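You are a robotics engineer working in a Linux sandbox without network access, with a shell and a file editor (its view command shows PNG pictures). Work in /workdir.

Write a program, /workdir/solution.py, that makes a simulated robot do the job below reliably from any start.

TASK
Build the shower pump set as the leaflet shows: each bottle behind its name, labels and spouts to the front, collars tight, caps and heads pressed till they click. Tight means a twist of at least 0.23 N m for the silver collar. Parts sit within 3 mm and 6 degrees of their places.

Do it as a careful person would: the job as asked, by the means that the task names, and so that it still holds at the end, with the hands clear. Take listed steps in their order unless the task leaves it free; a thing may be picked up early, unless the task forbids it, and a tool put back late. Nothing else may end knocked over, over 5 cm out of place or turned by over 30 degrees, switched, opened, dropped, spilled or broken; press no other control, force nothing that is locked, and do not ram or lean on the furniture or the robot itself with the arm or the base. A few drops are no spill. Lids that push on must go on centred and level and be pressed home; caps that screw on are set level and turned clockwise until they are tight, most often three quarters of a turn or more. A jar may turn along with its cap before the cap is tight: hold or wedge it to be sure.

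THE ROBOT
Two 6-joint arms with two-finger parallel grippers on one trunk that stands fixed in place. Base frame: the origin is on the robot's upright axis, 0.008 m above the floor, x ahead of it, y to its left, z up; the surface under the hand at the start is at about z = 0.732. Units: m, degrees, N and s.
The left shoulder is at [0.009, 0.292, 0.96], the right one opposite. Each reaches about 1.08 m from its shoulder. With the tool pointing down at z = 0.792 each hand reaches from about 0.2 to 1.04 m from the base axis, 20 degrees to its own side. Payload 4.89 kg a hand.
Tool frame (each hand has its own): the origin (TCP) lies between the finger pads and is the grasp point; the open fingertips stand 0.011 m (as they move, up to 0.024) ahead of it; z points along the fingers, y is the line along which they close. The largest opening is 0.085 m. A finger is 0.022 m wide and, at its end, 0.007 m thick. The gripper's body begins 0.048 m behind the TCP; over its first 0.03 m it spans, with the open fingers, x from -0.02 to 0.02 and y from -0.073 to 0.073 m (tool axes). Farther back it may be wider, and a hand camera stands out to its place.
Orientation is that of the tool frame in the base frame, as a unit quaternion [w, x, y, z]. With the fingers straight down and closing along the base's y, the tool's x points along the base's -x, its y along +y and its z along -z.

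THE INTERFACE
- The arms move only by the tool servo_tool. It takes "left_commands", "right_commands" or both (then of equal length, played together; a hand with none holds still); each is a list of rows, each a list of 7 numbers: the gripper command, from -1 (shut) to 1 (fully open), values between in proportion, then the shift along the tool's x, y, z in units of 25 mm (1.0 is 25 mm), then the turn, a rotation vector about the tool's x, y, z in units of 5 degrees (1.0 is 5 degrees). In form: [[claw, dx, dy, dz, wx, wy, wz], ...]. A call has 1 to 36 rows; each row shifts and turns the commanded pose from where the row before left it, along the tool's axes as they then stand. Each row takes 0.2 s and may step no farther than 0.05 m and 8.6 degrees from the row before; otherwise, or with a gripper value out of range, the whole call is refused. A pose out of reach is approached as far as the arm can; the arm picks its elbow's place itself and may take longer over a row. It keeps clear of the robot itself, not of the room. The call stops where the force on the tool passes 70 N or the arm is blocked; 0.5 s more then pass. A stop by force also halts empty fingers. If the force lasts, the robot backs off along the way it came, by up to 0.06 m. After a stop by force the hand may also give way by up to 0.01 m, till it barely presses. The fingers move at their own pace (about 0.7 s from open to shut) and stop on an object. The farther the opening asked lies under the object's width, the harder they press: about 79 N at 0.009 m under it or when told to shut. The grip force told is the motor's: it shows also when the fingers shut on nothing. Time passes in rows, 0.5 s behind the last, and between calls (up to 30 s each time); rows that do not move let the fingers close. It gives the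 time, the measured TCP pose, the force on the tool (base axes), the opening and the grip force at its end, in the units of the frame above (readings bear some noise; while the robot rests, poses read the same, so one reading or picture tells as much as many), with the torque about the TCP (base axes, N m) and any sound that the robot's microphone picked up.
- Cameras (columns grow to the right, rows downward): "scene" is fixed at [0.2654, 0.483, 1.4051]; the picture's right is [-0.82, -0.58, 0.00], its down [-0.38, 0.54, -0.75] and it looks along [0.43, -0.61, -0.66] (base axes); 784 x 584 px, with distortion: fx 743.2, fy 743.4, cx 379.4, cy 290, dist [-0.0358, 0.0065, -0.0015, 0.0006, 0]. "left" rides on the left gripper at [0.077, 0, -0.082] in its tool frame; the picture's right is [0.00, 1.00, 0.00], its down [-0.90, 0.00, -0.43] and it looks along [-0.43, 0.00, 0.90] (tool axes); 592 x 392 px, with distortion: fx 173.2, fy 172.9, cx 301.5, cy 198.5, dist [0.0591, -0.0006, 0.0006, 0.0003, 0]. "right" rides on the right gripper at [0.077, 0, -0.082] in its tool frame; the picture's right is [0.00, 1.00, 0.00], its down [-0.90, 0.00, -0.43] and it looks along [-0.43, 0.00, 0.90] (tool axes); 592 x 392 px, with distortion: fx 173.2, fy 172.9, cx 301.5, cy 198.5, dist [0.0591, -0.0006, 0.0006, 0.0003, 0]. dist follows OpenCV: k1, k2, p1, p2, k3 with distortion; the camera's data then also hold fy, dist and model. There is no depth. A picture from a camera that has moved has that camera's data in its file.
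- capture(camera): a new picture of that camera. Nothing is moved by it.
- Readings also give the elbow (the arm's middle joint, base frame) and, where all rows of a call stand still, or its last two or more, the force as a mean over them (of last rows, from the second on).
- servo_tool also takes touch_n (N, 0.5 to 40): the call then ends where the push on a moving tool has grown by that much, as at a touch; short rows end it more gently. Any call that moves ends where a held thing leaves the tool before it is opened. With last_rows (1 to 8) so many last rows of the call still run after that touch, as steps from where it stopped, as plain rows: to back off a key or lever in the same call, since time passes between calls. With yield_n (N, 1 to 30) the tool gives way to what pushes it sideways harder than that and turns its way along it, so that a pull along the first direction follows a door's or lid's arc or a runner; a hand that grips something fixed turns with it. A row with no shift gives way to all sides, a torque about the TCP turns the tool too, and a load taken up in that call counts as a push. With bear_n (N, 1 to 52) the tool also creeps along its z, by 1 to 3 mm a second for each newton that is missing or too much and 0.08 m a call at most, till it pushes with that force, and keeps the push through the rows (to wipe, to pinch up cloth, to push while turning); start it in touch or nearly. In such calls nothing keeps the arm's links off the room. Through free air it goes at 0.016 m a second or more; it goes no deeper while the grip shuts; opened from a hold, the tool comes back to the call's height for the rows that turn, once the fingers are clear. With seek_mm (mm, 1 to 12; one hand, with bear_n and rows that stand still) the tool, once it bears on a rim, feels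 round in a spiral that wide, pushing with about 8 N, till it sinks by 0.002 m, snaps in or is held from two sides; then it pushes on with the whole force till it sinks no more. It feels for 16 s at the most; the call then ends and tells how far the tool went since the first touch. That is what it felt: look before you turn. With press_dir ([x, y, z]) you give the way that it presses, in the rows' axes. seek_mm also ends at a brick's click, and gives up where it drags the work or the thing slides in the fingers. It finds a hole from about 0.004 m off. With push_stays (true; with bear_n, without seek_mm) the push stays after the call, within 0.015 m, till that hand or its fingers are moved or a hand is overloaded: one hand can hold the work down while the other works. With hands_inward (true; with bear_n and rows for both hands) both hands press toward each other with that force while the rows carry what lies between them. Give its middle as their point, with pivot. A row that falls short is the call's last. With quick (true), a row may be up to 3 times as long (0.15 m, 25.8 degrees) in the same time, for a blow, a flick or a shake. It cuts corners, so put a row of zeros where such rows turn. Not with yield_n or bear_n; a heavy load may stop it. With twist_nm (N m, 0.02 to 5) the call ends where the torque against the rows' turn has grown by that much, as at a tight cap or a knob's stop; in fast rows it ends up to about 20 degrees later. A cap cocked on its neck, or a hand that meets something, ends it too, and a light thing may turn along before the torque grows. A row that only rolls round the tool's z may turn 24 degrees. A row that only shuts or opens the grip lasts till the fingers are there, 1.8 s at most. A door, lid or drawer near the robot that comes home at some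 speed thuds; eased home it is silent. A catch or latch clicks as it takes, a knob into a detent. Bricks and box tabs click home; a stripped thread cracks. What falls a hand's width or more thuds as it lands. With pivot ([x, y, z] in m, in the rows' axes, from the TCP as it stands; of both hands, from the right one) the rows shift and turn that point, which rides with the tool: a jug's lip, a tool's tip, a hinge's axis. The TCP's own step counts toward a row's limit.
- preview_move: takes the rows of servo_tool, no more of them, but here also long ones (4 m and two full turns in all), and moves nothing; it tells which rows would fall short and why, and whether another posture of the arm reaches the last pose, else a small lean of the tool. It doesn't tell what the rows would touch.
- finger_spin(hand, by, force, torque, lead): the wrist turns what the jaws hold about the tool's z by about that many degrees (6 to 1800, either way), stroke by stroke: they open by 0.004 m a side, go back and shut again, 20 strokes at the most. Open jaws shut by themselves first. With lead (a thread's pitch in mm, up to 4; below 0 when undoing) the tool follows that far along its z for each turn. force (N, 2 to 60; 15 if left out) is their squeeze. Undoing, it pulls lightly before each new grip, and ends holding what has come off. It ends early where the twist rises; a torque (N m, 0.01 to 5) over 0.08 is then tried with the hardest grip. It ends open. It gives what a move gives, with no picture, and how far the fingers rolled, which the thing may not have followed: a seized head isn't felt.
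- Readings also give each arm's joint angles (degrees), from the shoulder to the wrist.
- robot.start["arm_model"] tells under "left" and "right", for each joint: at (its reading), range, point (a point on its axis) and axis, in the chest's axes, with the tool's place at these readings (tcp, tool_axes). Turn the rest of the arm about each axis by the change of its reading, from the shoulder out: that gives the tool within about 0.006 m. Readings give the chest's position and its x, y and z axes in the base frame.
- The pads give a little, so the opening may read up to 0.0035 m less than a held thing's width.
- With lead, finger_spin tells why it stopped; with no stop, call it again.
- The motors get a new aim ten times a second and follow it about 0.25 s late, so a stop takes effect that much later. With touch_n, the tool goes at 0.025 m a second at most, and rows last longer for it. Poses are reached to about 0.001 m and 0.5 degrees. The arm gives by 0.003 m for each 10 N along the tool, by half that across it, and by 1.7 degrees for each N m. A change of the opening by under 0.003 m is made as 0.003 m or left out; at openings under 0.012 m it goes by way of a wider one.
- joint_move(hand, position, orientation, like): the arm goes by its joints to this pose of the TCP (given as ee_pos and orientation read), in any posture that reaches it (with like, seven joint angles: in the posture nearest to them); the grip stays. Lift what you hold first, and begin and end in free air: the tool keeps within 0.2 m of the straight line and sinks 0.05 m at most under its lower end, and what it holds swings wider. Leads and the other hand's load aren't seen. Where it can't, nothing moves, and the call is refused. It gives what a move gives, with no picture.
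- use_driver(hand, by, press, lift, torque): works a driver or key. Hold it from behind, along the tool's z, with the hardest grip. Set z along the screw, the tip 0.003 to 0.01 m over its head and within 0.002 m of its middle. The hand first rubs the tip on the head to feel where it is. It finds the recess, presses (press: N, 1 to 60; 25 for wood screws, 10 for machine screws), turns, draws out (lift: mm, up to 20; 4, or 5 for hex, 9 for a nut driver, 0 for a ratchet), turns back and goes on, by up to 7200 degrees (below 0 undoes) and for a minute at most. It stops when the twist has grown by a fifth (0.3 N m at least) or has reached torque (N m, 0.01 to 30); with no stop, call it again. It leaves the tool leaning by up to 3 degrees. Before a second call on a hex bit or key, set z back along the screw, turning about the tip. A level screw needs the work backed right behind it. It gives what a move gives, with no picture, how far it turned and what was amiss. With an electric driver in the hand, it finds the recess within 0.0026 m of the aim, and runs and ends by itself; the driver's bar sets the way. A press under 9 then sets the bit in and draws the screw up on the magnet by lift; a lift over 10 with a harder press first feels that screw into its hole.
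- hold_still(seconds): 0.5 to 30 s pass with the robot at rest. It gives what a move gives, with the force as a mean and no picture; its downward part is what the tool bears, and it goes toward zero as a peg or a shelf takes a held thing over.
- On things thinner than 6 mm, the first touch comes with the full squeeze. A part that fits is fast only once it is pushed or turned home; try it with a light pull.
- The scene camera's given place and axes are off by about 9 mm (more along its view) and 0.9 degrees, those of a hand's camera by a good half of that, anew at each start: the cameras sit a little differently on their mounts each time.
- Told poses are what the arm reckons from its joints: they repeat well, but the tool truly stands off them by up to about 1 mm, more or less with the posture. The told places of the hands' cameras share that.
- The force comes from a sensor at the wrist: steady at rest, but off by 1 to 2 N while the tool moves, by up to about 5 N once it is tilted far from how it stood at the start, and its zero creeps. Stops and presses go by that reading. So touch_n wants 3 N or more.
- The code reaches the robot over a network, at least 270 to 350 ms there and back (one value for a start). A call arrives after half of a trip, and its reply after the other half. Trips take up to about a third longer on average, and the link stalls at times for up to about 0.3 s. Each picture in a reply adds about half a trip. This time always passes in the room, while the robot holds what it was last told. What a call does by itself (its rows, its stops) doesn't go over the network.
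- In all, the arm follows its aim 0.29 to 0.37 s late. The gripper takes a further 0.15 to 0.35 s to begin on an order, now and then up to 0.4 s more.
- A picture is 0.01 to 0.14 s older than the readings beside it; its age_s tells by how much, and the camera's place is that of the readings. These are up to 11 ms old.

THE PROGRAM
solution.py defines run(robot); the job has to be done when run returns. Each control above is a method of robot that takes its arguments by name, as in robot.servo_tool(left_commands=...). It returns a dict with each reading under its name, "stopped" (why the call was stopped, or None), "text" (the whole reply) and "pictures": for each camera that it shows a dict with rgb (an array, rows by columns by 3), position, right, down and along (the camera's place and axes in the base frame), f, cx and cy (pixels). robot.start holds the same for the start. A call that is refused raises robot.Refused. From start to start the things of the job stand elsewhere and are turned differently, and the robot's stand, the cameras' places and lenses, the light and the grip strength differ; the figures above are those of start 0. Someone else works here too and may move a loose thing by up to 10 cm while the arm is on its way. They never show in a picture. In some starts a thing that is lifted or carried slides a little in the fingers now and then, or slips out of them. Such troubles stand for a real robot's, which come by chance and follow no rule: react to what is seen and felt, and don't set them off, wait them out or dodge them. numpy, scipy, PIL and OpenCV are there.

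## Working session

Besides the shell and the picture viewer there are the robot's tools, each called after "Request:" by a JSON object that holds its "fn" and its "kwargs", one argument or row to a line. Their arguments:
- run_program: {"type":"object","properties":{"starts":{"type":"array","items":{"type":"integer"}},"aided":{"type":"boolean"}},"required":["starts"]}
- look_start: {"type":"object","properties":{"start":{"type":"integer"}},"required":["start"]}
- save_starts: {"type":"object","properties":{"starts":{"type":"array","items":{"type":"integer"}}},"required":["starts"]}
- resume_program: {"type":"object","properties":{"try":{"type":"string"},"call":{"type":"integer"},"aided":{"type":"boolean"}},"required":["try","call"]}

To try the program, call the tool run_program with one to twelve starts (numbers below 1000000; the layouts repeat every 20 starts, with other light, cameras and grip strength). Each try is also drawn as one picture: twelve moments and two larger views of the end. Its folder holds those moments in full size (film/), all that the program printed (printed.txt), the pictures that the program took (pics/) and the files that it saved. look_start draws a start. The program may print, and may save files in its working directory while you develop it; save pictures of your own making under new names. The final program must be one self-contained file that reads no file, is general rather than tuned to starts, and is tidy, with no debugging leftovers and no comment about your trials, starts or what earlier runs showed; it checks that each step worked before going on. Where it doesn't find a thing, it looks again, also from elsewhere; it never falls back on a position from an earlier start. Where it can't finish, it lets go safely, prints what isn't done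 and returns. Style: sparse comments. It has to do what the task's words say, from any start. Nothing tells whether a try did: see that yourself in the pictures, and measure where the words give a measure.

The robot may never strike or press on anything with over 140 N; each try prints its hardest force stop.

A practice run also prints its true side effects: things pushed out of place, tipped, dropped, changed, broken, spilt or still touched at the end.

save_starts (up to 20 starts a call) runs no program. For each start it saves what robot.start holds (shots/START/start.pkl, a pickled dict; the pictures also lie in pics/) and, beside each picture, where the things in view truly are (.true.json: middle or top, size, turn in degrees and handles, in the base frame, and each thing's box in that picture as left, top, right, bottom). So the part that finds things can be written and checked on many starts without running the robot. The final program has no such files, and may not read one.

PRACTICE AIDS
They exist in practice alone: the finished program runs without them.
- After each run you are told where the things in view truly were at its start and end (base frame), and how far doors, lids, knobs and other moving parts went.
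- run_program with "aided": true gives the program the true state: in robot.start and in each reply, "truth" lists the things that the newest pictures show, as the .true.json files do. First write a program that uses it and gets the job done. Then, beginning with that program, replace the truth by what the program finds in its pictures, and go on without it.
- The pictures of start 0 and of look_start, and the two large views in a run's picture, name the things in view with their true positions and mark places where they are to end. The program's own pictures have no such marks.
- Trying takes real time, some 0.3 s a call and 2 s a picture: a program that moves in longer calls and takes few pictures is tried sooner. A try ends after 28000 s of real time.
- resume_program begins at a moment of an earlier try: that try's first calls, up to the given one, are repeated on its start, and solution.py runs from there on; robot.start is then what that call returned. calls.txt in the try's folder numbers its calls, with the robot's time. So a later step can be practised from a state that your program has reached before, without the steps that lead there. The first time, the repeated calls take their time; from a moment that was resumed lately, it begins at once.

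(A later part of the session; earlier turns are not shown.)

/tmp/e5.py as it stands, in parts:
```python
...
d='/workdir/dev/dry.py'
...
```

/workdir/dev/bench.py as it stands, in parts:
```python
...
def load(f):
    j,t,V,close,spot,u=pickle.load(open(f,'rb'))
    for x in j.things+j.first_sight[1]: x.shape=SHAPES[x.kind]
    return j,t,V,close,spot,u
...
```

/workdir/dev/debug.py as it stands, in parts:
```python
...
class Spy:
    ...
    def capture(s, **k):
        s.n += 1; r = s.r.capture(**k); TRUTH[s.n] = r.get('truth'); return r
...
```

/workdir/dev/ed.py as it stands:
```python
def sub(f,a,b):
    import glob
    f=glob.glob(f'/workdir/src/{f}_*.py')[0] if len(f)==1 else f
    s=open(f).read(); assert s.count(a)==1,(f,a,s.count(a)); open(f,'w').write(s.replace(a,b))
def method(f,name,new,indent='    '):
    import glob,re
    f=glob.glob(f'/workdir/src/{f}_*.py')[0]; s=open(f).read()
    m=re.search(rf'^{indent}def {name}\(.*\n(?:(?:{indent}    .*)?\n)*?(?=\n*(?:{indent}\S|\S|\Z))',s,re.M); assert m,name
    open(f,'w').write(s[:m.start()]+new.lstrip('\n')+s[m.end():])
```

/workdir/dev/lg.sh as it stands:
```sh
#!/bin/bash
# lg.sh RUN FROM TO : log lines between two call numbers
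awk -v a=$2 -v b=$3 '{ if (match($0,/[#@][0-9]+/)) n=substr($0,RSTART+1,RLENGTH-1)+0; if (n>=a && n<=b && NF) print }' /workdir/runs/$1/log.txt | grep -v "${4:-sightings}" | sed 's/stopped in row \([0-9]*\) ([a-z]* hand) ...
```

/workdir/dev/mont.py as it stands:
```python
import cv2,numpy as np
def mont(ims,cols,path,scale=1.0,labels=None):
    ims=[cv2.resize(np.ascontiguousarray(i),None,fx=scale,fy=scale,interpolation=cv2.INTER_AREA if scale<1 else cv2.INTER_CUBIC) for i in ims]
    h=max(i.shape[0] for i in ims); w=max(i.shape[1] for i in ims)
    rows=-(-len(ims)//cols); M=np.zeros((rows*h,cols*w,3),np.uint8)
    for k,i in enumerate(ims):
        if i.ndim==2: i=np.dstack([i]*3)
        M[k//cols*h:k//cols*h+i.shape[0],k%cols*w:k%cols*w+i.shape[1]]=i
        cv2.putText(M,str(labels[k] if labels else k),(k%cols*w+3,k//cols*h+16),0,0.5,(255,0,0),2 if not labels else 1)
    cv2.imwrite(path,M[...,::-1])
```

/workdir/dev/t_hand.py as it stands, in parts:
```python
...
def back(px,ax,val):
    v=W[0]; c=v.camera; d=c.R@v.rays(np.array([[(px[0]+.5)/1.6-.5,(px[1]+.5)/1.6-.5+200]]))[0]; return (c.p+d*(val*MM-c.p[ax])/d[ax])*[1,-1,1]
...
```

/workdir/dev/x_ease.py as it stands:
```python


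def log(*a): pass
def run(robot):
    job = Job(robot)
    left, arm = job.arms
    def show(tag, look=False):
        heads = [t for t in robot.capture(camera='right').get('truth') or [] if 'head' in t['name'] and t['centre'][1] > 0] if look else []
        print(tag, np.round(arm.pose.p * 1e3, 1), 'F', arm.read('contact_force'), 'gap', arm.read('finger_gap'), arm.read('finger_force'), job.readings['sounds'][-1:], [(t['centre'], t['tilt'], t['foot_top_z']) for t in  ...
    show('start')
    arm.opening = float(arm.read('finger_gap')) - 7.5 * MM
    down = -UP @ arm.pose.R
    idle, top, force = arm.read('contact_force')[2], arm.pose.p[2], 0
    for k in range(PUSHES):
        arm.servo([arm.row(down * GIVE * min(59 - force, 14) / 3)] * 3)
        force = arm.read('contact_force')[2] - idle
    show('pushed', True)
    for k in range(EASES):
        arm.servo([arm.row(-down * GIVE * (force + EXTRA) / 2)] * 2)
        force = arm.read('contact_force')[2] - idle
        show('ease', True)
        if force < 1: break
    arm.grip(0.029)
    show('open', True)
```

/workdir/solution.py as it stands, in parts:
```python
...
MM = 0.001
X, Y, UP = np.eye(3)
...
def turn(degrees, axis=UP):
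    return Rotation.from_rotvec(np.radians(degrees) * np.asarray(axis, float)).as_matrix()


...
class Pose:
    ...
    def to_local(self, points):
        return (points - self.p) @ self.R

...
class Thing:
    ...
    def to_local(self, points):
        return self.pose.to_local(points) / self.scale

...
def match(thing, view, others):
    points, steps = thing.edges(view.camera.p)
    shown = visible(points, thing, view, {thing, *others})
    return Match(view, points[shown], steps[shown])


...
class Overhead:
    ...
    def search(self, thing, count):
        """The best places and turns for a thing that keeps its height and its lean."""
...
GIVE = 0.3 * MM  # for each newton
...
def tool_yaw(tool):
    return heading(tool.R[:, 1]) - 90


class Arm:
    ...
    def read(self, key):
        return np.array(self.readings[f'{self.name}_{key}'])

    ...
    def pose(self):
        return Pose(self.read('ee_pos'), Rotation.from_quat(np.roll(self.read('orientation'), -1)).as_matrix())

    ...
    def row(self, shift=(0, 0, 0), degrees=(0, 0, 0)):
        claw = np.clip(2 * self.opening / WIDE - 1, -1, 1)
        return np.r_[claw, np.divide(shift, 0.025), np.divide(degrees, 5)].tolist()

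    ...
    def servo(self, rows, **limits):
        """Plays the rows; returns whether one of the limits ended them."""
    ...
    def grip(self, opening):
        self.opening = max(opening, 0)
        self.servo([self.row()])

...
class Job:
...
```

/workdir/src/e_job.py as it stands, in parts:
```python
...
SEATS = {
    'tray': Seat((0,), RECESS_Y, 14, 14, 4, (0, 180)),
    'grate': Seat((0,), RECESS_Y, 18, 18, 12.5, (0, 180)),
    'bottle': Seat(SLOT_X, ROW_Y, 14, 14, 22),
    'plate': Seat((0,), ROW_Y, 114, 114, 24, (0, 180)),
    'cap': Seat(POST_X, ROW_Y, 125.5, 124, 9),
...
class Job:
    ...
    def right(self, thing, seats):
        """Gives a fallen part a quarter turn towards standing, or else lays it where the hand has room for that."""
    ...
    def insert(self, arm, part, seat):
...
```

```bash
cd /workdir && python - <<'E'
import glob,re,collections
for f in sorted(glob.glob('runs/04[19]*/log.txt')+glob.glob('runs/054*/log.txt')):
    txt=open(f).read(); d=collections.defaultdict(list)
    for blk in txt.split('\n== ')[1:]:
        k=re.match(r'install @\d+ (\w+)',blk)[1]
        m=re.search(r' (push|tighten) n\d+ g(\d+)[^\n]*gap ([\d.]+)/(\d+)',blk)
        if m:
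            pk=[float(x[0]) for x in re.findall(r' push n3 g[1-9]\d*[^\n]* F \S+ \S+ (\S+) T[^\n]*gap ([\d.]+)',blk)]
            d[k].append(f'{m[2]}/{m[3]}/{m[4]}'+(f'>{max(pk):.0f}' if pk else ''))
    print(f[5:-8],'cap',d['cap'][:1],'col',d['collar'][:1],'head',*d['head'])
E
sed -i 's/^    down = -UP @ arm.pose.R$/    if SHUT:\n        arm.grip(0); show("shut", True)\n    down = -UP @ arm.pose.R/; s/^    show(.pushed., True)$/        show("push", k > 1)\n        if job.clicked: break/' dev/x_ease.py; cat src/[a-e]_*.py dev/x_ease.py > solution.py; echo "PUSHES, EASES, EXTRA, SHUT = 6, 1, 0, 1" >> solution.py; tail -22 solution.py
```

```text
041_start148 cap ['9/17.8/72>18'] col ['20/30.4/78'] head 12/21.3/66>8 12/21.3/79>16 12/21.3/64>7
041_start149 cap ['8/17.6/39>29'] col ['20/29.2/49'] head 11/20.5/39>25 11/20.5/40>27 11/20.5/40>20
041_start150 cap ['9/18.5/66>16'] col ['21/31.4/81'] head 12/21.5/82>36 12/21.5/81>40 12/21.5/82>28
041_start151 cap ['10/18.7/62>30'] col ['22/32.0/76'] head 13/22.1/76>24 13/22.1/63>17 13/22.1/76>16
041_start152 cap ['9/18.0/35>28'] col ['20/30.7/45'] head 12/21.1/40>35 12/21.1/46>40 12/21.1/40>33
041_start153 cap ['8/17.5/35>19'] col ['20/30.0/45'] head 11/20.9/39>39 11/20.9/36>34 11/20.5/36>37
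041_start154 cap ['8/17.7/57>51'] col ['20/29.6/74'] head 11/20.4/58>15 11/20.4/61>16 11/20.4/60>16
041_start155 cap ['10/19.5/72>19'] col ['23/32.8/85'] head 14/22.5/69>8 14/22.7/73>3 14/22.7/76>5
041_start156 cap ['10/19.2/54>17'] col ['22/32.6/68'] head 13/22.6/68>7 13/22.6/56>10 13/22.6/55>4
041_start157 cap ['9/18.0/68>22'] col ['20/30.4/80'] head 12/20.8/61>10 12/20.8/68>18 12/20.8/71>8
041_start158 cap ['9/18.4/50>45'] col ['21/30.4/56'] head 12/21.6/49>36 12/21.6/50>34 12/21.6/46>34
041_start159 cap ['8/17.3/45>42'] col ['19/28.4/51'] head 11/20.5/43>32 11/20.2/41>26 11/20.5/45>27
049_start172 cap ['9/18.0/26>29'] col ['20/30.8/33'] head 12/21.2/30>30 12/21.2/27>21 12/21.2/27>20
049_start173 cap ['8/17.7/53>19'] col ['20/29.9/63'] head 11/20.8/55>13 11/20.8/52>28 11/20.3/50>13
049_start174 cap ['8/17.6/74>29'] col ['19/29.6/85'] head 11/20.4/74>26 11/20.4/70>15 11/20.4/70>23
049_start175 cap ['10/19.2/43>26'] col ['23/32.8/46'] head 14/22.8/44>15 14/22.8/44>16 14/22.8/52>7
049_start176 cap ['10/18.8/49>8'] col ['22/32.5/59'] head 13/22.4/52>12 13/22.4/60>26 13/22.1/60>10
049_start177 cap ['9/18.0/66>13'] col ['20/30.4/71'] head 12/20.8/60>38 12/20.8/60>24 12/20.8/73>25
049_start178 cap ['9/18.7/82>14'] col ['21/30.2/91'] head 12/21.6/78>38 12/21.6/78>26 12/21.6/92>36
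049_start179 cap ['8/17.3/64>20'] col ['19/28.5/78'] head 11/20.5/66>25 11/20.0/62>26 11/20.5/61>34
049_start180 cap ['10/18.9/67>25'] col ['22/31.9/77'] head 13/22.1/64>6 13/22.1/78>6 13/22.1/77>4
049_start181 cap ['9/18.3/35>23'] col ['21/31.2/42'] head 12/21.5/42>7 12/21.5/35>9 12/21.5/42>6
049_start182 cap ['10/19.6/72>9'] col ['23/33.3/80'] head 14/22.7/88>16 14/22.4/89>22 14/22.7/74>26
049_start183 cap ['11/19.6/64'] col ['23/32.5/80'] head 14/22.7/69>3 14/22.7/82>4 14/22.7/67>5
054_start197 cap ['9/18.0/46>26'] col ['20/30.4/52'] head 12/20.8/44>32 12/20.8/42>31 12/20.8/53>32
054_start203 cap ['10/19.6/25>32'] col ['23/32.9/31'] head 14/23.2/27>30 14/23.2/27>30 14/23.2/27>30
    def show(tag, look=False):
        heads = [t for t in robot.capture(camera='right').get('truth') or [] if 'head' in t['name'] and t['centre'][1] > 0] if look else []
        print(tag, np.round(arm.pose.p * 1e3, 1), 'F', arm.read('contact_force'), 'gap', arm.read('finger_gap'), arm.read('finger_force'), job.readings['sounds'][-1:], [(t['centre'], t['tilt'], t['foot_top_z']) for t in heads])
    show('start')
    arm.opening = float(arm.read('finger_gap')) - 7.5 * MM
    if SHUT:
        arm.grip(0); show("shut", True)
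    down = -UP @ arm.pose.R
    idle, top, force = arm.read('contact_force')[2], arm.pose.p[2], 0
    for k in range(PUSHES):
        arm.servo([arm.row(down * GIVE * min(59 - force, 14) / 3)] * 3)
        force = arm.read('contact_force')[2] - idle
        show("push", k > 1)
        if job.clicked: break
    for k in range(EASES):
        arm.servo([arm.row(-down * GIVE * (force + EXTRA) / 2)] * 2)
        force = arm.read('contact_force')[2] - idle
        show('ease', True)
        if force < 1: break
    arm.grip(0.029)
    show('open', True)
PUSHES, EASES, EXTRA, SHUT = 6, 1, 0, 1
```

Request:
{"fn": "resume_program", "kwargs": {
  "try": "055_start213",
  "call": 420,
  "aided": true
}}

```text
start 213: the program ran to its end; ended at 976 s after 16 calls; force stops 0; side effects: ps head1 on the floor; picture: runs/058_start213/film.png
truly, at the start (base frame, m): pump stand middle [0.746, -0.137, 0.8], turned -84.0 degrees; black drip tray middle [0.909, -0.163, 0.745], turned 90.0 degrees; drip grate middle [0.568, -0.389, 0.748], turned -169.0 degrees; shampoo refill bottle middle [0.864, 0.2, 0.795], turned -109.0 degrees; white pump middle [0.886, -0.34, 0.822], turned -103.0 degrees; conditioner refill bottle middle [0.773, 0.058, 0.795], turned -86.0 degrees; white pump middle [0.877, -0.381, 0.822], turned -103.0 degrees; body wash refill bottle middle [0.885, 0.004, 0.795], turned -78.0 degrees; white pump middle [0.867, -0.422, 0.822], turned -103.0 degrees; bamboo top plate middle [0.521, -0.04, 0.742], turned 72.0 degrees; silver collar middle [0.709, 0.046, 0.744], turned 30.0 degrees; black pump head middle [0.687, -0.301, 0.746], turned -125.0 degrees; silver collar middle [0.622, 0.051, 0.744], turned -81.0 degrees; black pump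 head middle [0.717, -0.368, 0.746], turned 94.0 degrees; silver collar middle [0.589, 0.115, 0.744], turned -62.0 degrees; black pump head middle [0.765, -0.314, 0.746], turned -82.0 degrees
truly, at the end (base frame, m): pump stand middle [0.455, 0.215, 0.8], turned -99.0 degrees; black drip tray middle [0.422, 0.22, 0.758], turned 81.0 degrees; drip grate middle [0.421, 0.22, 0.765], turned 81.0 degrees; shampoo refill bottle middle [0.495, 0.267, 0.808], turned -99.0 degrees; white pump middle [0.477, 0.152, 0.833], turned 103.0 degrees; conditioner refill bottle middle [0.486, 0.209, 0.808], turned -101.0 degrees; white pump middle [0.495, 0.267, 0.833], turned -169.0 degrees; body wash refill bottle middle [0.477, 0.152, 0.808], turned -101.0 degrees; white pump middle [0.487, 0.21, 0.833], turned -72.0 degrees; bamboo top plate middle [0.486, 0.21, 0.849], turned 81.0 degrees; silver collar middle [0.477, 0.152, 0.865], turned -11.0 degrees; black pump head middle [0.143, 0.498, 0.01], turned 163.0 degrees; silver collar middle [0.486, 0.209, 0.865], turned -122.0 degrees; black pump head middle [0.717, -0.368, 0.746], turned 94.0 degrees; silver collar middle [0.495, 0.267, 0.865], turned -165.0 degrees; black pump head middle [0.765, -0.314, 0.746], turned -82.0 degrees
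start [496.3 266.7 928.7] F [0.1 0.1 1.8] gap 0.0206 27.9 [] []
shut [496.3 266.7 928.7] F [0.3 0.1 1.6] gap 0.0206 28.7 [None] [([0.478, 0.269, 0.91], 1, [0.9, 0.92])]
push [496.1 266.9 928.1] F [-0.3 -0.2  7.5] gap 0.0206 28.6 [None] []
push [496.2 266.9 926.8] F [ 0.7  0.  12.9] gap 0.0206 28.6 [None] []
push [496.2 266.9 926.4] F [ 0.  -0.5 19.8] gap 0.0206 28.9 [None] [([0.478, 0.27, 0.908], 1, [0.898, 0.918])]
push [496.1 266.6 923.4] F [ 0.2 -0.9 21.1] gap 0.0206 29.1 [None] [([0.478, 0.27, 0.908], 1, [0.898, 0.918])]
push [496.5 267.1 918.7] F [-0.3 -0.6 21.1] gap 0.0203 27.9 [None] [([0.478, 0.27, 0.908], 1, [0.898, 0.918])]
push [496.2 267.2 914.3] F [ 0.2 -0.5 21.2] gap 0.0203 28.2 [None] [([0.478, 0.27, 0.908], 2, [0.898, 0.918])]
ease [496.  266.8 914.2] F [ 0.6  1.3 10.1] gap 0.0203 27.5 [None] [([0.478, 0.27, 0.908], 1, [0.898, 0.918])]
open [496.  266.8 915.9] F [-0.2  0.2 -0.2] gap 0.029 0.2 [None] [([0.165, 0.35, 0.106], 142, [0.082, 0.131])]
```

```bash
cd /workdir && cp /tmp/solution_053.py solution.py; python - <<'E'
import pickle,re,numpy as np
for run in ('054_start203','054_start197','042_start170','042_start169'):
    d=pickle.load(open(f'runs/{run}/dbg.pkl','rb')); txt=open(f'runs/{run}/log.txt').read()
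    for blk in txt.split('\n== ')[1:]:
        if not re.match(r'install @\d+ head',blk): continue
        ns=[int(n) for n in re.findall(r'[@#](\d+)',blk)]
        out=[]
        for n in sorted(d['truth']):
            if min(ns)<n<=max(ns) and d['truth'][n]:
                T=d['truth'][n]; P=[t for t in T if t['name']=='white pump']
                s=[]
                for h in [t for t in T if 'head' in t['name'] and t['centre'][2]>0.87]:
                    a=np.radians(h['yaw']); ax=np.array(h['centre'][:2])+0.32*h['size'][1]*np.array([-np.sin(a),np.cos(a)])
                    if P:
                        p=min(P,key=lambda p:np.linalg.norm(p['centre'][:2]-ax)); s.append(f"{(h['foot_top_z'][0]-p['foot_top_z'][1])*1e3:.0f}t{h['tilt']}")
                out.append(f"{n}:{','.join(s)}")
        print(run,'press' if '\n press' in blk else '     ',*out[-4:])
E
bash dev/lg.sh 054_start203 $(grep -m1 -o -P '== install @\K\d+(?= head)' runs/054_start203/log.txt) 999 | head -48; cat dev/phys_head.py | head -50
```

```text
054_start203 press 427:20t0 429:12t0 443:-5t0 454:-10t0
054_start203 press 462:-10t0,20t0 464:-10t0,11t0 477:-10t0,-6t1 490:-10t0,-10t0
054_start203 press 500:-10t0,-10t0,19t0 502:-10t0,-10t0,11t0 516:-10t0,-10t0,-6t1 527:-10t0,-10t0,-10t0
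054_start197 press 378:19t1 380:11t0 395:-6t1 408:-10t1
054_start197 press 416:-10t0,19t0 418:-10t0,11t0 433:-10t0,-6t4 448:-10t0,-10t2
054_start197       472:-10t0,-10t0,-10t1 475:-10t0,-10t0,-10t1 478:-10t0,-10t0,-10t1 483:-10t0,-10t0,-10t1
042_start170       549: 552:20t1 554:13t0 567:-10t1
042_start170       572:-10t1 575:20t1,-10t1 577:12t1,-10t1 589:-10t0,-10t0
042_start170 press 625:-10t0,-10t0,-10t0 628:-10t0,-10t0,-10t0 631:-10t0,-10t0,-10t0 636:-10t0,-10t0,-10t0
042_start169 press 451:18t0 453:11t0 467:-6t1 479:-10t1
042_start169       490:-10t1 492:-10t1 495:-10t1 497:-10t1
042_start169 press 507:-10t1,18t0 509:-10t0,11t0 523:-10t0,-6t2 535:-10t0,-10t0
042_start169       620:-10t0,-10t0 623:-10t0,-10t0,18t0 625:-10t0,-10t0,10t1 636:-10t0,-10t0,-10t0
fit249 @418 sight stand 0.74 d -0.0 -0.3 1.3 r 0.1 -0.1 -0.0
fit250 @418 sight pump 0.51 d -0.5 0.0 -0.0 r -0.0 -0.0 -0.0
== install @418 head 0
pick @418 left head 746.3 43.6 746.4 y-65 t0 [0.0 0.0 27.9 y-90 t180]
#419 t1102 l travel n34 g33 -> 746.6 43.6 916.5 y25.4 F -1.4 0.2 0.5 T 0.03 gap 33.1/0  
fit251 @420 track head 0.80 d 0.9 -0.3 0.0 r 0.0 0.0 0.5
#421 t1107 l go n16 g33 -> 747.5 44.0 811.3 y25.4 F -0.9 -0.2 0.9 T 0.04 gap 33.1/0  
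#422 t1110 l feel n8 g33 -> 747.2 44.0 774.1 y25.9 F -1.4 -0.1 0.9 T 0.02 gap 33.1/0  
fit252 @423 track head 0.69 d 0.3 0.5 0.0 r 0.0 0.0 -0.2
#424 t1112 l grip n1 g14 -> 747.2 44.0 774.4 y25.9 F -1.4 -0.4 0.9 T 0.02 gap 23.2/27  
insert @424 left head 747.3 44.1 746.4 y-65 t0 [-64.8 35.5 180.9 y-0 t0]
#425 t1121 l travel n36 g14 -> 591.7 -7.3 978.7 y-140.1 F -0.7 -0.4 0.4 T 0.0 gap 23.2/26  
#426 t1124 l travel n10 g14 -> 560.1 -18.1 979.2 y-173.8 F -0.3 0.2 0.6 T 0.02 gap 23.2/27  
fit253 @427 track stand 0.71 d -0.4 0.4 0.0 r -0.0 -0.0 0.0
fit254 @427 held_at head 0.71 d -0.0 -0.0 -0.2 r 0.0 0.5 -0.4
fit255 @427 held_at head 0.72 d 0.3 0.0 -0.9 r 0.0 0.3 -0.3
fit256 @427 held_at head 0.74 d -1.0 -0.0 0.5 r 0.0 -2.0 -0.5
fit257 @427 sight stand 0.72 d 0.3 -0.7 1.0 r 0.2 0.2 -0.0
fit258 @427 sight pump 0.62 d -0.4 0.4 0.0 r 0.0 0.0 -0.0
#428 t1126 l go n2 g14 -> 561.4 -18.0 971.0 y-173.3 F -1.2 -0.1 0.8 T 0.04 gap 23.2/27  
fit259 @429 held_at head 0.73 d 0.1 0.3 -0.0 r 0.0 0.0 -0.1
fit260 @429 held_at head 0.73 d 0.2 0.3 -0.1 r 0.0 0.0 -0.1
fit261 @429 held_at head 0.73 d 0.2 0.3 -0.2 r 0.0 -0.1 -0.1
fit262 @429 sight stand 0.71 d 0.8 -0.2 0.9 r 0.1 0.1 -0.0
fit263 @429 sight pump 0.60 d -0.6 0.4 0.0 r 0.0 0.0 -0.0
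#430 t1128 l align n1 g14 -> 560.8 -18.9 970.5 y-173.3 F -1.2 -0.3 0.6 T 0.02 gap 23.2/26  
#431 t1129 l align n1 g14 -> 560.7 -18.8 969.3 y-173.0 F -0.7 -0.6 0.4 T 0.02 gap 23.2/26  
#432 t1130 l align n1 g14 -> 560.7 -18.8 968.0 y-172.8 F -0.8 -0.3 0.4 T 0.02 gap 23.2/26  
#433 t1132 l feel n7 g14 -> 560.7 -18.5 957.5 y-172.8 F -1.1 -0.1 2.3 T 0.01 gap 23.2/27 STOP7 touch
#434 t1134 l push n3 g14 -> 560.8 -18.7 956.8 y-172.8 F -1.8 0.2 8.3 T 0.02 gap 23.2/27  
#435 t1136 l push n3 g14 -> 560.8 -18.8 955.5 y-172.8 F -1.8 0.8 15.0 T 0.03 gap 23.2/27  
#436 t1137 l push n3 g14 -> 560.9 -19.0 954.0 y-172.8 F -2.4 1.2 19.6 T 0.03 gap 23.2/27  
#437 t1139 l push n3 g14 -> 560.7 -18.8 953.2 y-172.8 F -2.4 0.8 27.5 T 0.04 gap 23.2/27  
#438 t1141 l push n3 g14 -> 561.0 -18.6 950.1 y-172.8 F -2.7 1.1 29.5 T 0.03 gap 23.2/26  
#439 t1142 l push n3 g14 -> 561.6 -19.0 945.0 y-172.8 F -2.3 1.2 28.6 T 0.03 gap 22.8/26  
#440 t1144 l push n2 g14 -> 561.5 -18.8 945.1 y-172.8 F -0.4 -0.8 14.1 T 0.04 gap 22.8/32  
PUSH head 26 False
release @440 left
#441 t1146 l grip n1 g31 -> 561.4 -18.8 945.1 y-172.8 F -1.2 -0.4 0.8 T 0.03 gap 30.7/0  
#442 t1148 l go n3 g31 -> 560.6 -18.3 975.9 y-172.8 F -1.1 -0.1 0.7 T 0.0 gap 30.7/0  
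inspect @442 left head 561.5 -19.4 916.9 y96 t1 [-64.8 35.5 180.9 y-0 t0]
fit264 @443 sight stand 0.71 d 0.1 -0.7 1.0 r 0.2 0.1 0.0
fit265 @443 sight pump 0.51 d -0.7 0.6 0.0 r 0.0 0.0 -0.0
fit266 @443 <genexpr> head 0.79 d -1.0 -0.3 -0.6 r 0.0 -0.1 -0.3
fit267 @443 <genexpr> head 0.39 d -1.3 0.5 -0.6 r 0.1 -0.1 1.5
fit268 @443 <genexpr> head 0.39 d -1.3 0.5 -0.6 r 0.1 -0.0 -2.3
fit269 @443 <genexpr> head 0.37 d -1.2 0.5 -0.7 r 0.1 -0.1 1.4
fit270 @443 <genexpr> head 0.40 d -1.1 0.5 -0.7 r 0.1 -0.1 1.6
import numpy as np, pickle, time
from scipy.spatial.transform import Rotation as Rot
def down(yaw=0.0, pitch=0.0):
    return (Rot.from_euler('z',yaw,degrees=True)*Rot.from_euler('y',180-pitch,degrees=True)).as_matrix()
class Bot:
    def __init__(s,robot):
        s.r=robot; s.last=robot.start; s.claw={'left':1.0,'right':1.0}; s.pics=[]
    def pose(s,h):
        q=s.last[h+'_orientation']
        return np.array(s.last[h+'_ee_pos']),Rot.from_quat([q[1],q[2],q[3],q[0]]).as_matrix()
    def rows(s,h,p,R,step=0.045,turn=8.0):
        p0,R0=s.pose(h)
        rv=Rot.from_matrix(R0.T@R).as_rotvec()
        n=max(1,int(np.ceil(np.linalg.norm(p-p0)/step)),int(np.ceil(np.degrees(np.linalg.norm(rv))/turn)))
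        out=[]
        for i in range(n):
            Ri=R0@Rot.from_rotvec(rv*i/n).as_matrix()
            out.append([s.claw[h]]+list(Ri.T@(p-p0)/n/0.025)+list(np.degrees(rv)/n/5))
        return [[float(v) for v in r] for r in out]
    def servo(s,h,rows,**kw):
        for i in range(0,len(rows),36):
            s.last=s.r.servo_tool(**{h+'_commands':rows[i:i+36]},**kw)
            if s.last['stopped']: print('STOP',s.last['stopped']); break
        return s.last
    def move(s,h,p,R=None,step=0.045,**kw):
        if R is None: R=s.pose(h)[1]
        return s.servo(h,s.rows(h,np.array(p,float),R,step),**kw)
    def grip(s,h,gap):
        s.claw[h]=float(np.clip(gap/0.085*2-1,-1,1))
        return s.servo(h,[[s.claw[h],0,0,0,0,0,0]])
    def snap(s,c,tag=''):
        r=s.r.capture(camera=c)
        p=dict(r['pictures'][c]); p['tag']=tag; p['cam']=c; p['truth']=r.get('truth')
        if c!='scene': p['pose']=s.pose(c)
        s.pics.append(p); return p
    def save(s): pickle.dump(s.pics,open('pics.pkl','wb'))
    def show(s,h,tag=''):
        l=s.last
        print(tag,'t',l['t'],'p',l[h+'_ee_pos'],'F',l[h+'_contact_force'],'T',l[h+'_ft_torque'],'gap',l[h+'_finger_gap'],l[h+'_finger_force'],'|',' / '.join(x for x in l['text'].split('\n') if not x.startswith(('left_','right_','chest','t:'))))
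def tip(g): return 0.024-0.05715+np.sqrt(0.05715**2-(g/2-0.0058)**2)
class Bot2(Bot):
    def __init__(s,robot):
        super().__init__(robot); s.cmd={h:s.pose(h) for h in ('left','right')}
        for h in s.cmd:
            g=s.last[h+'_finger_gap']-(0.004 if s.last[h+'_finger_force']>5 else 0); s.claw[h]=float(np.clip(g/0.085*2-1,-1,1))
    def rows(s,h,p,R,step=0.045,turn=8.0,keep=False):
        p0,R0=s.pose(h)
        if keep: R=R0
        rv=Rot.from_matrix(R0.T@R).as_rotvec()
        n=max(1,int(np.ceil(np.linalg.norm(p-p0)/step)),int(np.ceil(np.degrees(np.linalg.norm(rv))/turn)))
```

```bash
cd /workdir && python - <<'E'
import sys,glob,cv2,re
sys.path.insert(0,'dev')
from mont import mont
sel=sorted(glob.glob('runs/056_start213/pics/*right.png'))
sel=[sel[i] for i in (0,3,5,6,7,8)]
mont([(255*(cv2.imread(f)[...,::-1][150:280,250:350]/255.)**0.6).astype('uint8') for f in sel],6,'pics/m213.png',2.8,[f.split('/')[-1] for f in sel])
E
```

```text
(no output)
```

View /workdir/pics/m213.png

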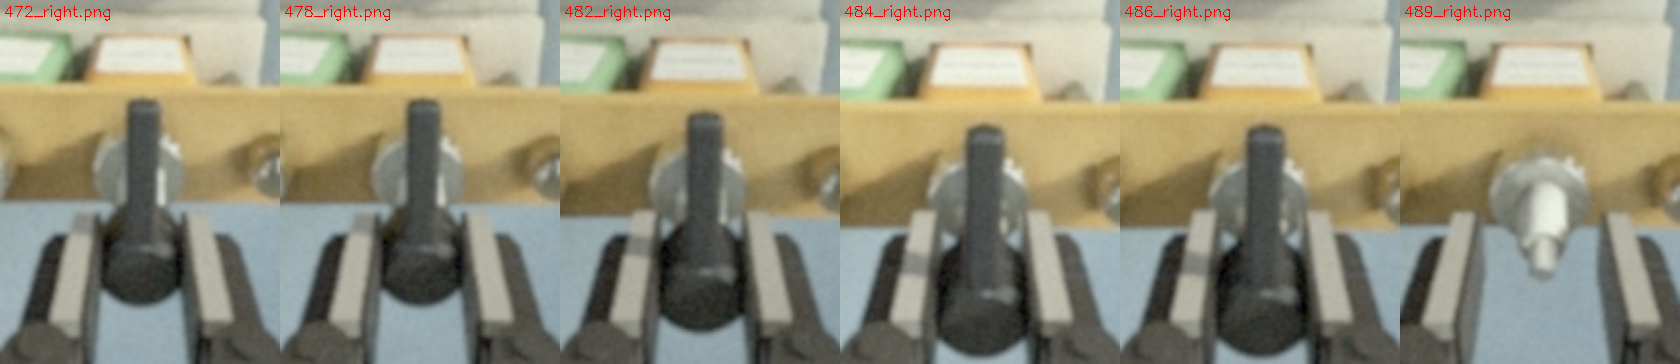

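```bash
cd /workdir
cat > dev/x_twist.py <<'E'


def log(*a): pass
def run(robot):
    job = Job(robot)
    left, arm = job.arms
    def show(tag, look=False):
        heads = [t for t in robot.capture(camera='right').get('truth') or [] if 'head' in t['name'] and t['centre'][1] > 0] if look else []
        print(tag, np.round(arm.pose.p * 1e3, 1), f'y{tool_yaw(arm.pose):.1f}', 'F', arm.read('contact_force'), 'Tz', arm.read('ft_torque')[2], arm.read('finger_force'), job.readings['sounds'][-1:], [(t['yaw'], t['tilt'], t['foot_top_z']) for t in heads])
    show('start')
    arm.opening = float(arm.read('finger_gap')) - 9 * MM
    down = -UP @ arm.pose.R
    idle, top, force = arm.read('contact_force')[2], arm.pose.p[2], 0
    for k in range(6):
        twists = TW if k >= 2 else [0] * 3
        arm.servo([arm.row(down * GIVE * min(59 - force, 14) / len(twists), t * down) for t in twists])
        force = arm.read('contact_force')[2] - idle
        show('push', k > 1)
        if job.clicked: break
    arm.servo([arm.row(-down * GIVE * force / 2)] * 2)
    show('ease')
    arm.grip(0.029)
    show('open', True)
E
cat src/[a-e]_*.py dev/x_twist.py > solution.py; echo "TW = [6, 6, -6, -6, -6, -6, 6, 6]" >> solution.py
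```

```text
(no output)
```

Request:
{"fn": "resume_program", "kwargs": {
  "try": "055_start213",
  "call": 420,
  "aided": true
}}

```text
start 213: the program ran to its end; ended at 978 s after 13 calls; force stops 0; side effects: none; picture: runs/059_start213/film.png
truly, at the start (base frame, m): pump stand middle [0.746, -0.137, 0.8], turned -84.0 degrees; black drip tray middle [0.909, -0.163, 0.745], turned 90.0 degrees; drip grate middle [0.568, -0.389, 0.748], turned -169.0 degrees; shampoo refill bottle middle [0.864, 0.2, 0.795], turned -109.0 degrees; white pump middle [0.886, -0.34, 0.822], turned -103.0 degrees; conditioner refill bottle middle [0.773, 0.058, 0.795], turned -86.0 degrees; white pump middle [0.877, -0.381, 0.822], turned -103.0 degrees; body wash refill bottle middle [0.885, 0.004, 0.795], turned -78.0 degrees; white pump middle [0.867, -0.422, 0.822], turned -103.0 degrees; bamboo top plate middle [0.521, -0.04, 0.742], turned 72.0 degrees; silver collar middle [0.709, 0.046, 0.744], turned 30.0 degrees; black pump head middle [0.687, -0.301, 0.746], turned -125.0 degrees; silver collar middle [0.622, 0.051, 0.744], turned -81.0 degrees; black pump head middle [0.717, -0.368, 0.746], turned 94.0 degrees; silver collar middle [0.589, 0.115, 0.744], turned -62.0 degrees; black pump head middle [0.765, -0.314, 0.746], turned -82.0 degrees
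truly, at the end (base frame, m): pump stand middle [0.455, 0.215, 0.8], turned -99.0 degrees; black drip tray middle [0.422, 0.22, 0.758], turned 81.0 degrees; drip grate middle [0.421, 0.22, 0.765], turned 81.0 degrees; shampoo refill bottle middle [0.495, 0.267, 0.808], turned -100.0 degrees; white pump middle [0.477, 0.152, 0.833], turned 103.0 degrees; conditioner refill bottle middle [0.486, 0.209, 0.808], turned -101.0 degrees; white pump middle [0.495, 0.267, 0.833], turned -170.0 degrees; body wash refill bottle middle [0.477, 0.152, 0.808], turned -101.0 degrees; white pump middle [0.487, 0.21, 0.833], turned -72.0 degrees; bamboo top plate middle [0.486, 0.21, 0.849], turned 81.0 degrees; silver collar middle [0.477, 0.152, 0.865], turned -11.0 degrees; black pump head middle [0.48, 0.274, 0.907], turned -114.0 degrees; silver collar middle [0.486, 0.209, 0.865], turned -122.0 degrees; black pump head middle [0.717, -0.368, 0.746], turned 94.0 degrees; silver collar middle [0.495, 0.267, 0.865], turned -166.0 degrees; black pump head middle [0.765, -0.314, 0.746], turned -82.0 degrees
start [496.3 266.7 928.7] y-8.7 F [0.1 0.1 1.8] Tz 0.01 27.9 [] []
push [496.3 266.7 927.9] y-8.7 F [-0.4 -0.5  7.4] Tz 0.01 29.1 [None] []
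push [496.3 266.8 926.9] y-8.7 F [-0.3 -0.8 12.7] Tz 0.02 28.7 [None] []
push [496.2 267.2 926.4] y-8.6 F [-0.9 -1.8 18.6] Tz 0.04 28.7 [None] [(-99.0, 1, [0.898, 0.918])]
push [496.2 266.9 922.6] y-8.7 F [-0.1 -0.3 20.3] Tz 0.05 28.4 [None] [(-105.0, 2, [0.897, 0.918])]
push [496.4 267.3 919.7] y-8.4 F [-0.9 -0.6 22.2] Tz 0.06 26.6 [None] [(-112.0, 2, [0.896, 0.917])]
push [496.5 267.5 917.1] y-8.5 F [-0.3 -1.1 24.2] Tz 0.06 26.1 [None] [(-114.0, 2, [0.895, 0.916])]
ease [496.4 267.3 917.1] y-8.6 F [ 1.   0.2 11.8] Tz 0.0 26.3 [None] []
open [496.5 267.1 917.5] y-8.6 F [0.  0.2 0.7] Tz 0.01 0.0 [None] [(-114.0, 1, [0.897, 0.917])]
```

```bash
cd /workdir; grep -n "def push" -A16 src/e_job.py; cat dev/ed.py
```

```text
576:    def push(self, arm, part):
577-        """Bears down ever harder until the part clicks or the hand has gone too far."""
578-        seat, down = SEATS[part.kind], -UP @ arm.pose.R
579-        idle, top, force = arm.read('contact_force')[2], arm.pose.p[2], 0
580-        for _ in range(10):
581-            sunk = (top - arm.pose.p[2]) / MM
582-            on_rim = part.kind == 'head' and arm.load and force > 17 and sunk < 1
583-            if self.clicked or on_rim or force > 56 or sunk > seat.rest - seat.home + 4:
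584-                break
585-            arm.servo([arm.row(down * GIVE * min(59 - force, 14) / 3)] * 3)
586-            force = arm.read('contact_force')[2] - idle
587-        arm.servo([arm.row(-down * GIVE * force / 2)] * 2)
588-        log(f'  PUSH {part.kind} {force:.0f} {self.clicked}')
589-
590-    def press(self, arm, part):
591-        """Presses a part home from above, for when the fingers slide down it before it clicks."""
592-        top = [*part.pose.p[:2], part.corners[:, 2].max() + fingertip(0)]
def sub(f,a,b):
    import glob
    f=glob.glob(f'/workdir/src/{f}_*.py')[0] if len(f)==1 else f
    s=open(f).read(); assert s.count(a)==1,(f,a,s.count(a)); open(f,'w').write(s.replace(a,b))
def method(f,name,new,indent='    '):
    import glob,re
    f=glob.glob(f'/workdir/src/{f}_*.py')[0]; s=open(f).read()
    m=re.search(rf'^{indent}def {name}\(.*\n(?:(?:{indent}    .*)?\n)*?(?=\n*(?:{indent}\S|\S|\Z))',s,re.M); assert m,name
    open(f,'w').write(s[:m.start()]+new.lstrip('\n')+s[m.end():])
```

```bash
cd /workdir && python - <<'E'
import sys; sys.path.insert(0,'dev')
from ed import *
method('e','push','''
    def push(self, arm, part):
        """Bears down ever harder until the part clicks or the hand has gone too far."""
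        seat, down, held_head = SEATS[part.kind], -UP @ arm.pose.R, part.kind == 'head' and arm.load
        idle, top, force, before = arm.read('contact_force')[2], arm.pose.p[2], 0, 0
        for way in (1, -1) * 5:
            sunk, step = (top - arm.pose.p[2]) / MM, down * GIVE * min(59 - force, 14)
            on_rim = held_head and force > 17 and sunk < 1
            if self.clicked or on_rim or force > 56 or sunk > seat.rest - seat.home + 4:
                break
            if held_head and 14 < force < before + 4:
                # Once the fingers slide, twisting works a head far enough on to stay there when they open.
                rows = [arm.row(step / 8, way * twist * down) for twist in (7, -7, -7, 7) * 2]
                arm.servo(rows, pivot=arm.pose.to_local(part.pose.p).tolist())
            else:
                arm.servo([arm.row(step / 3)] * 3)
            force, before = arm.read('contact_force')[2] - idle, force
        arm.servo([arm.row(-down * GIVE * force / 2)] * 2)
        log(f'  PUSH {part.kind} {force:.0f} {self.clicked}')
''')
E
cat > dev/x_push.py <<'E'


def log(*a): pass
def run(robot):
    job = Job(robot)
    left, arm = job.arms
    def show(tag, look=False):
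        heads = [t for t in robot.capture(camera='right').get('truth') or [] if 'head' in t['name'] and t['centre'][1] > 0] if look else []
        print(tag, np.round(arm.pose.p * 1e3, 1), f'y{tool_yaw(arm.pose):.1f}', 'F', arm.read('contact_force'), 'Tz', arm.read('ft_torque')[2], arm.read('finger_force'), job.readings['sounds'][-1:], [(t['yaw'], t['tilt'], t['foot_top_z']) for t in heads])
    servo = arm.servo
    def spy(rows, **k):
        r = servo(rows, **k); show(f'n{len(rows)}', len(rows) != 3); return r
    arm.servo = spy
    arm.opening = float(arm.read('finger_gap')) - 9 * MM
    head = Thing('head', Pose([*arm.pose.p[:2], 0.9], turn(-99)), 0.945)
    arm.load = [head]
    job.push(arm, head)
    arm.load = []
    arm.grip(0.029)
E
grep -n "def push" -A22 src/e_job.py; cat src/[a-e]_*.py dev/x_push.py > solution.py
```

```text
576:    def push(self, arm, part):
577-        """Bears down ever harder until the part clicks or the hand has gone too far."""
578-        seat, down, held_head = SEATS[part.kind], -UP @ arm.pose.R, part.kind == 'head' and arm.load
579-        idle, top, force, before = arm.read('contact_force')[2], arm.pose.p[2], 0, 0
580-        for way in (1, -1) * 5:
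581-            sunk, step = (top - arm.pose.p[2]) / MM, down * GIVE * min(59 - force, 14)
582-            on_rim = held_head and force > 17 and sunk < 1
583-            if self.clicked or on_rim or force > 56 or sunk > seat.rest - seat.home + 4:
584-                break
585-            if held_head and 14 < force < before + 4:
586-                # Once the fingers slide, twisting works a head far enough on to stay there when they open.
587-                rows = [arm.row(step / 8, way * twist * down) for twist in (7, -7, -7, 7) * 2]
588-                arm.servo(rows, pivot=arm.pose.to_local(part.pose.p).tolist())
589-            else:
590-                arm.servo([arm.row(step / 3)] * 3)
591-            force, before = arm.read('contact_force')[2] - idle, force
592-        arm.servo([arm.row(-down * GIVE * force / 2)] * 2)
593-        log(f'  PUSH {part.kind} {force:.0f} {self.clicked}')
594-
595-    def press(self, arm, part):
596-        """Presses a part home from above, for when the fingers slide down it before it clicks."""
597-        top = [*part.pose.p[:2], part.corners[:, 2].max() + fingertip(0)]
598-        options = [(5 * (other is not arm) + abs(yaw) / 90, (other, upright(top, tool_yaw(arm.pose) + yaw)))
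```

Request:
{"fn": "resume_program", "kwargs": {
  "try": "055_start213",
  "call": 420,
  "aided": true
}}

```text
start 213: the program ran to its end; ended at 972 s after 10 calls; force stops 0; side effects: none; picture: runs/060_start213/film.png
truly, at the start (base frame, m): pump stand middle [0.746, -0.137, 0.8], turned -84.0 degrees; black drip tray middle [0.909, -0.163, 0.745], turned 90.0 degrees; drip grate middle [0.568, -0.389, 0.748], turned -169.0 degrees; shampoo refill bottle middle [0.864, 0.2, 0.795], turned -109.0 degrees; white pump middle [0.886, -0.34, 0.822], turned -103.0 degrees; conditioner refill bottle middle [0.773, 0.058, 0.795], turned -86.0 degrees; white pump middle [0.877, -0.381, 0.822], turned -103.0 degrees; body wash refill bottle middle [0.885, 0.004, 0.795], turned -78.0 degrees; white pump middle [0.867, -0.422, 0.822], turned -103.0 degrees; bamboo top plate middle [0.521, -0.04, 0.742], turned 72.0 degrees; silver collar middle [0.709, 0.046, 0.744], turned 30.0 degrees; black pump head middle [0.687, -0.301, 0.746], turned -125.0 degrees; silver collar middle [0.622, 0.051, 0.744], turned -81.0 degrees; black pump head middle [0.717, -0.368, 0.746], turned 94.0 degrees; silver collar middle [0.589, 0.115, 0.744], turned -62.0 degrees; black pump head middle [0.765, -0.314, 0.746], turned -82.0 degrees
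truly, at the end (base frame, m): pump stand middle [0.455, 0.215, 0.8], turned -99.0 degrees; black drip tray middle [0.422, 0.22, 0.758], turned 81.0 degrees; drip grate middle [0.421, 0.22, 0.765], turned 81.0 degrees; shampoo refill bottle middle [0.495, 0.267, 0.808], turned -99.0 degrees; white pump middle [0.477, 0.152, 0.833], turned 103.0 degrees; conditioner refill bottle middle [0.486, 0.209, 0.808], turned -101.0 degrees; white pump middle [0.495, 0.267, 0.833], turned -169.0 degrees; body wash refill bottle middle [0.477, 0.152, 0.808], turned -101.0 degrees; white pump middle [0.487, 0.21, 0.833], turned -72.0 degrees; bamboo top plate middle [0.486, 0.21, 0.849], turned 81.0 degrees; silver collar middle [0.477, 0.152, 0.865], turned -11.0 degrees; black pump head middle [0.136, 0.09, 0.054], turned 99.0 degrees; silver collar middle [0.486, 0.209, 0.865], turned -122.0 degrees; black pump head middle [0.717, -0.368, 0.746], turned 94.0 degrees; silver collar middle [0.495, 0.267, 0.865], turned -166.0 degrees; black pump head middle [0.765, -0.314, 0.746], turned -82.0 degrees
n3 [496.3 266.7 927.9] y-8.7 F [-0.4 -0.5  7.4] Tz 0.01 29.1 [None] []
n3 [496.3 266.8 926.9] y-8.7 F [-0.3 -0.8 12.7] Tz 0.02 28.7 [None] []
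n3 [496.2 266.7 926.5] y-8.7 F [ 0.1 -0.9 20. ] Tz 0.02 28.1 [None] []
n3 [496.1 266.9 923.2] y-8.6 F [ 0.2 -0.6 20.9] Tz 0.03 28.6 [None] []
n8 [496.2 267.2 918.1] y-8.6 F [ 0.1 -0.4 20.7] Tz 0.05 27.3 [None] [(-98.0, 1, [0.897, 0.917])]
n2 [496.  267.1 918.2] y-8.6 F [0.8 0.7 9.8] Tz 0.02 28.1 [None] [(-98.0, 1, [0.898, 0.918])]
n1 [496.2 266.9 919.1] y-8.6 F [ 0.3 -0.2  0.1] Tz 0.02 0.0 ['thud'] [(34.0, 58, [0.038, 0.083])]
```

```bash
cd /workdir; python - <<'E'
import sys; sys.path.insert(0,'dev')
from ed import *
sub('e',"rows = [arm.row(step / 8, way * twist * down) for twist in (7, -7, -7, 7) * 2]","rows = [arm.row(step / 32, way * twist * down) for twist in np.repeat((7, -7, -7, 7) * 4, 2)]")
E
cat src/[a-e]_*.py dev/x_push.py > solution.py
```

```text
(no output)
```

Request:
{"fn": "resume_program", "kwargs": {
  "try": "055_start213",
  "call": 420,
  "aided": true
}}

```text
start 213: the program ran to its end; ended at 984 s after 12 calls; force stops 0; side effects: none; picture: runs/061_start213/film.png
truly, at the start (base frame, m): pump stand middle [0.746, -0.137, 0.8], turned -84.0 degrees; black drip tray middle [0.909, -0.163, 0.745], turned 90.0 degrees; drip grate middle [0.568, -0.389, 0.748], turned -169.0 degrees; shampoo refill bottle middle [0.864, 0.2, 0.795], turned -109.0 degrees; white pump middle [0.886, -0.34, 0.822], turned -103.0 degrees; conditioner refill bottle middle [0.773, 0.058, 0.795], turned -86.0 degrees; white pump middle [0.877, -0.381, 0.822], turned -103.0 degrees; body wash refill bottle middle [0.885, 0.004, 0.795], turned -78.0 degrees; white pump middle [0.867, -0.422, 0.822], turned -103.0 degrees; bamboo top plate middle [0.521, -0.04, 0.742], turned 72.0 degrees; silver collar middle [0.709, 0.046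, 0.744], turned 30.0 degrees; black pump head middle [0.687, -0.301, 0.746], turned -125.0 degrees; silver collar middle [0.622, 0.051, 0.744], turned -81.0 degrees; black pump head middle [0.717, -0.368, 0.746], turned 94.0 degrees; silver collar middle [0.589, 0.115, 0.744], turned -62.0 degrees; black pump head middle [0.765, -0.314, 0.746], turned -82.0 degrees
truly, at the end (base frame, m): pump stand middle [0.455, 0.215, 0.8], turned -99.0 degrees; black drip tray middle [0.422, 0.22, 0.758], turned 81.0 degrees; drip grate middle [0.421, 0.22, 0.765], turned 81.0 degrees; shampoo refill bottle middle [0.495, 0.267, 0.808], turned -99.0 degrees; white pump middle [0.477, 0.152, 0.833], turned 103.0 degrees; conditioner refill bottle middle [0.486, 0.209, 0.808], turned -101.0 degrees; white pump middle [0.495, 0.268, 0.833], turned -169.0 degrees; body wash refill bottle middle [0.477, 0.152, 0.808], turned -101.0 degrees; white pump middle [0.487, 0.21, 0.833], turned -72.0 degrees; bamboo top plate middle [0.486, 0.21, 0.849], turned 81.0 degrees; silver collar middle [0.477, 0.152, 0.865], turned -11.0 degrees; black pump head middle [0.48, 0.273, 0.907], turned -111.0 degrees; silver collar middle [0.486, 0.209, 0.865], turned -122.0 degrees; black pump head middle [0.717, -0.368, 0.746], turned 94.0 degrees; silver collar middle [0.495, 0.267, 0.865], turned -165.0 degrees; black pump head middle [0.765, -0.314, 0.746], turned -82.0 degrees
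n3 [496.3 266.7 927.9] y-8.7 F [-0.4 -0.5  7.4] Tz 0.01 29.1 [None] []
n3 [496.3 266.8 926.9] y-8.7 F [-0.3 -0.8 12.7] Tz 0.02 28.7 [None] []
n3 [496.2 266.7 926.5] y-8.7 F [ 0.1 -0.9 20. ] Tz 0.02 28.1 [None] []
n3 [496.1 266.9 923.2] y-8.6 F [ 0.2 -0.6 20.9] Tz 0.03 28.6 [None] []
n32 [496.4 267.3 919.3] y-8.6 F [-0.5 -0.8 20.5] Tz 0.04 27.0 [None] [(-105.0, 2, [0.897, 0.918])]
n32 [496.8 267.6 916.1] y-9.1 F [-0.7 -0.4 20.1] Tz -0.04 26.1 [None] [(-111.0, 2, [0.896, 0.916])]
n2 [496.6 267.5 916.2] y-8.9 F [ 0.6  0.8 10.6] Tz 0.01 26.6 [None] [(-111.0, 2, [0.896, 0.916])]
n1 [496.6 267.5 915.6] y-8.9 F [0.2 0.1 0.4] Tz 0.02 0.0 [None] [(-111.0, 1, [0.898, 0.917])]
```

```bash
cd /workdir; sed -i 's/        if force < 1: break/        if force + idle < 0.8: break/' dev/x_ease.py; cat src/[a-e]_*.py dev/x_ease.py > solution.py; echo "PUSHES, EASES, EXTRA, SHUT = 4, 9, 3, 0" >> solution.py
```

```text
(no output)
```

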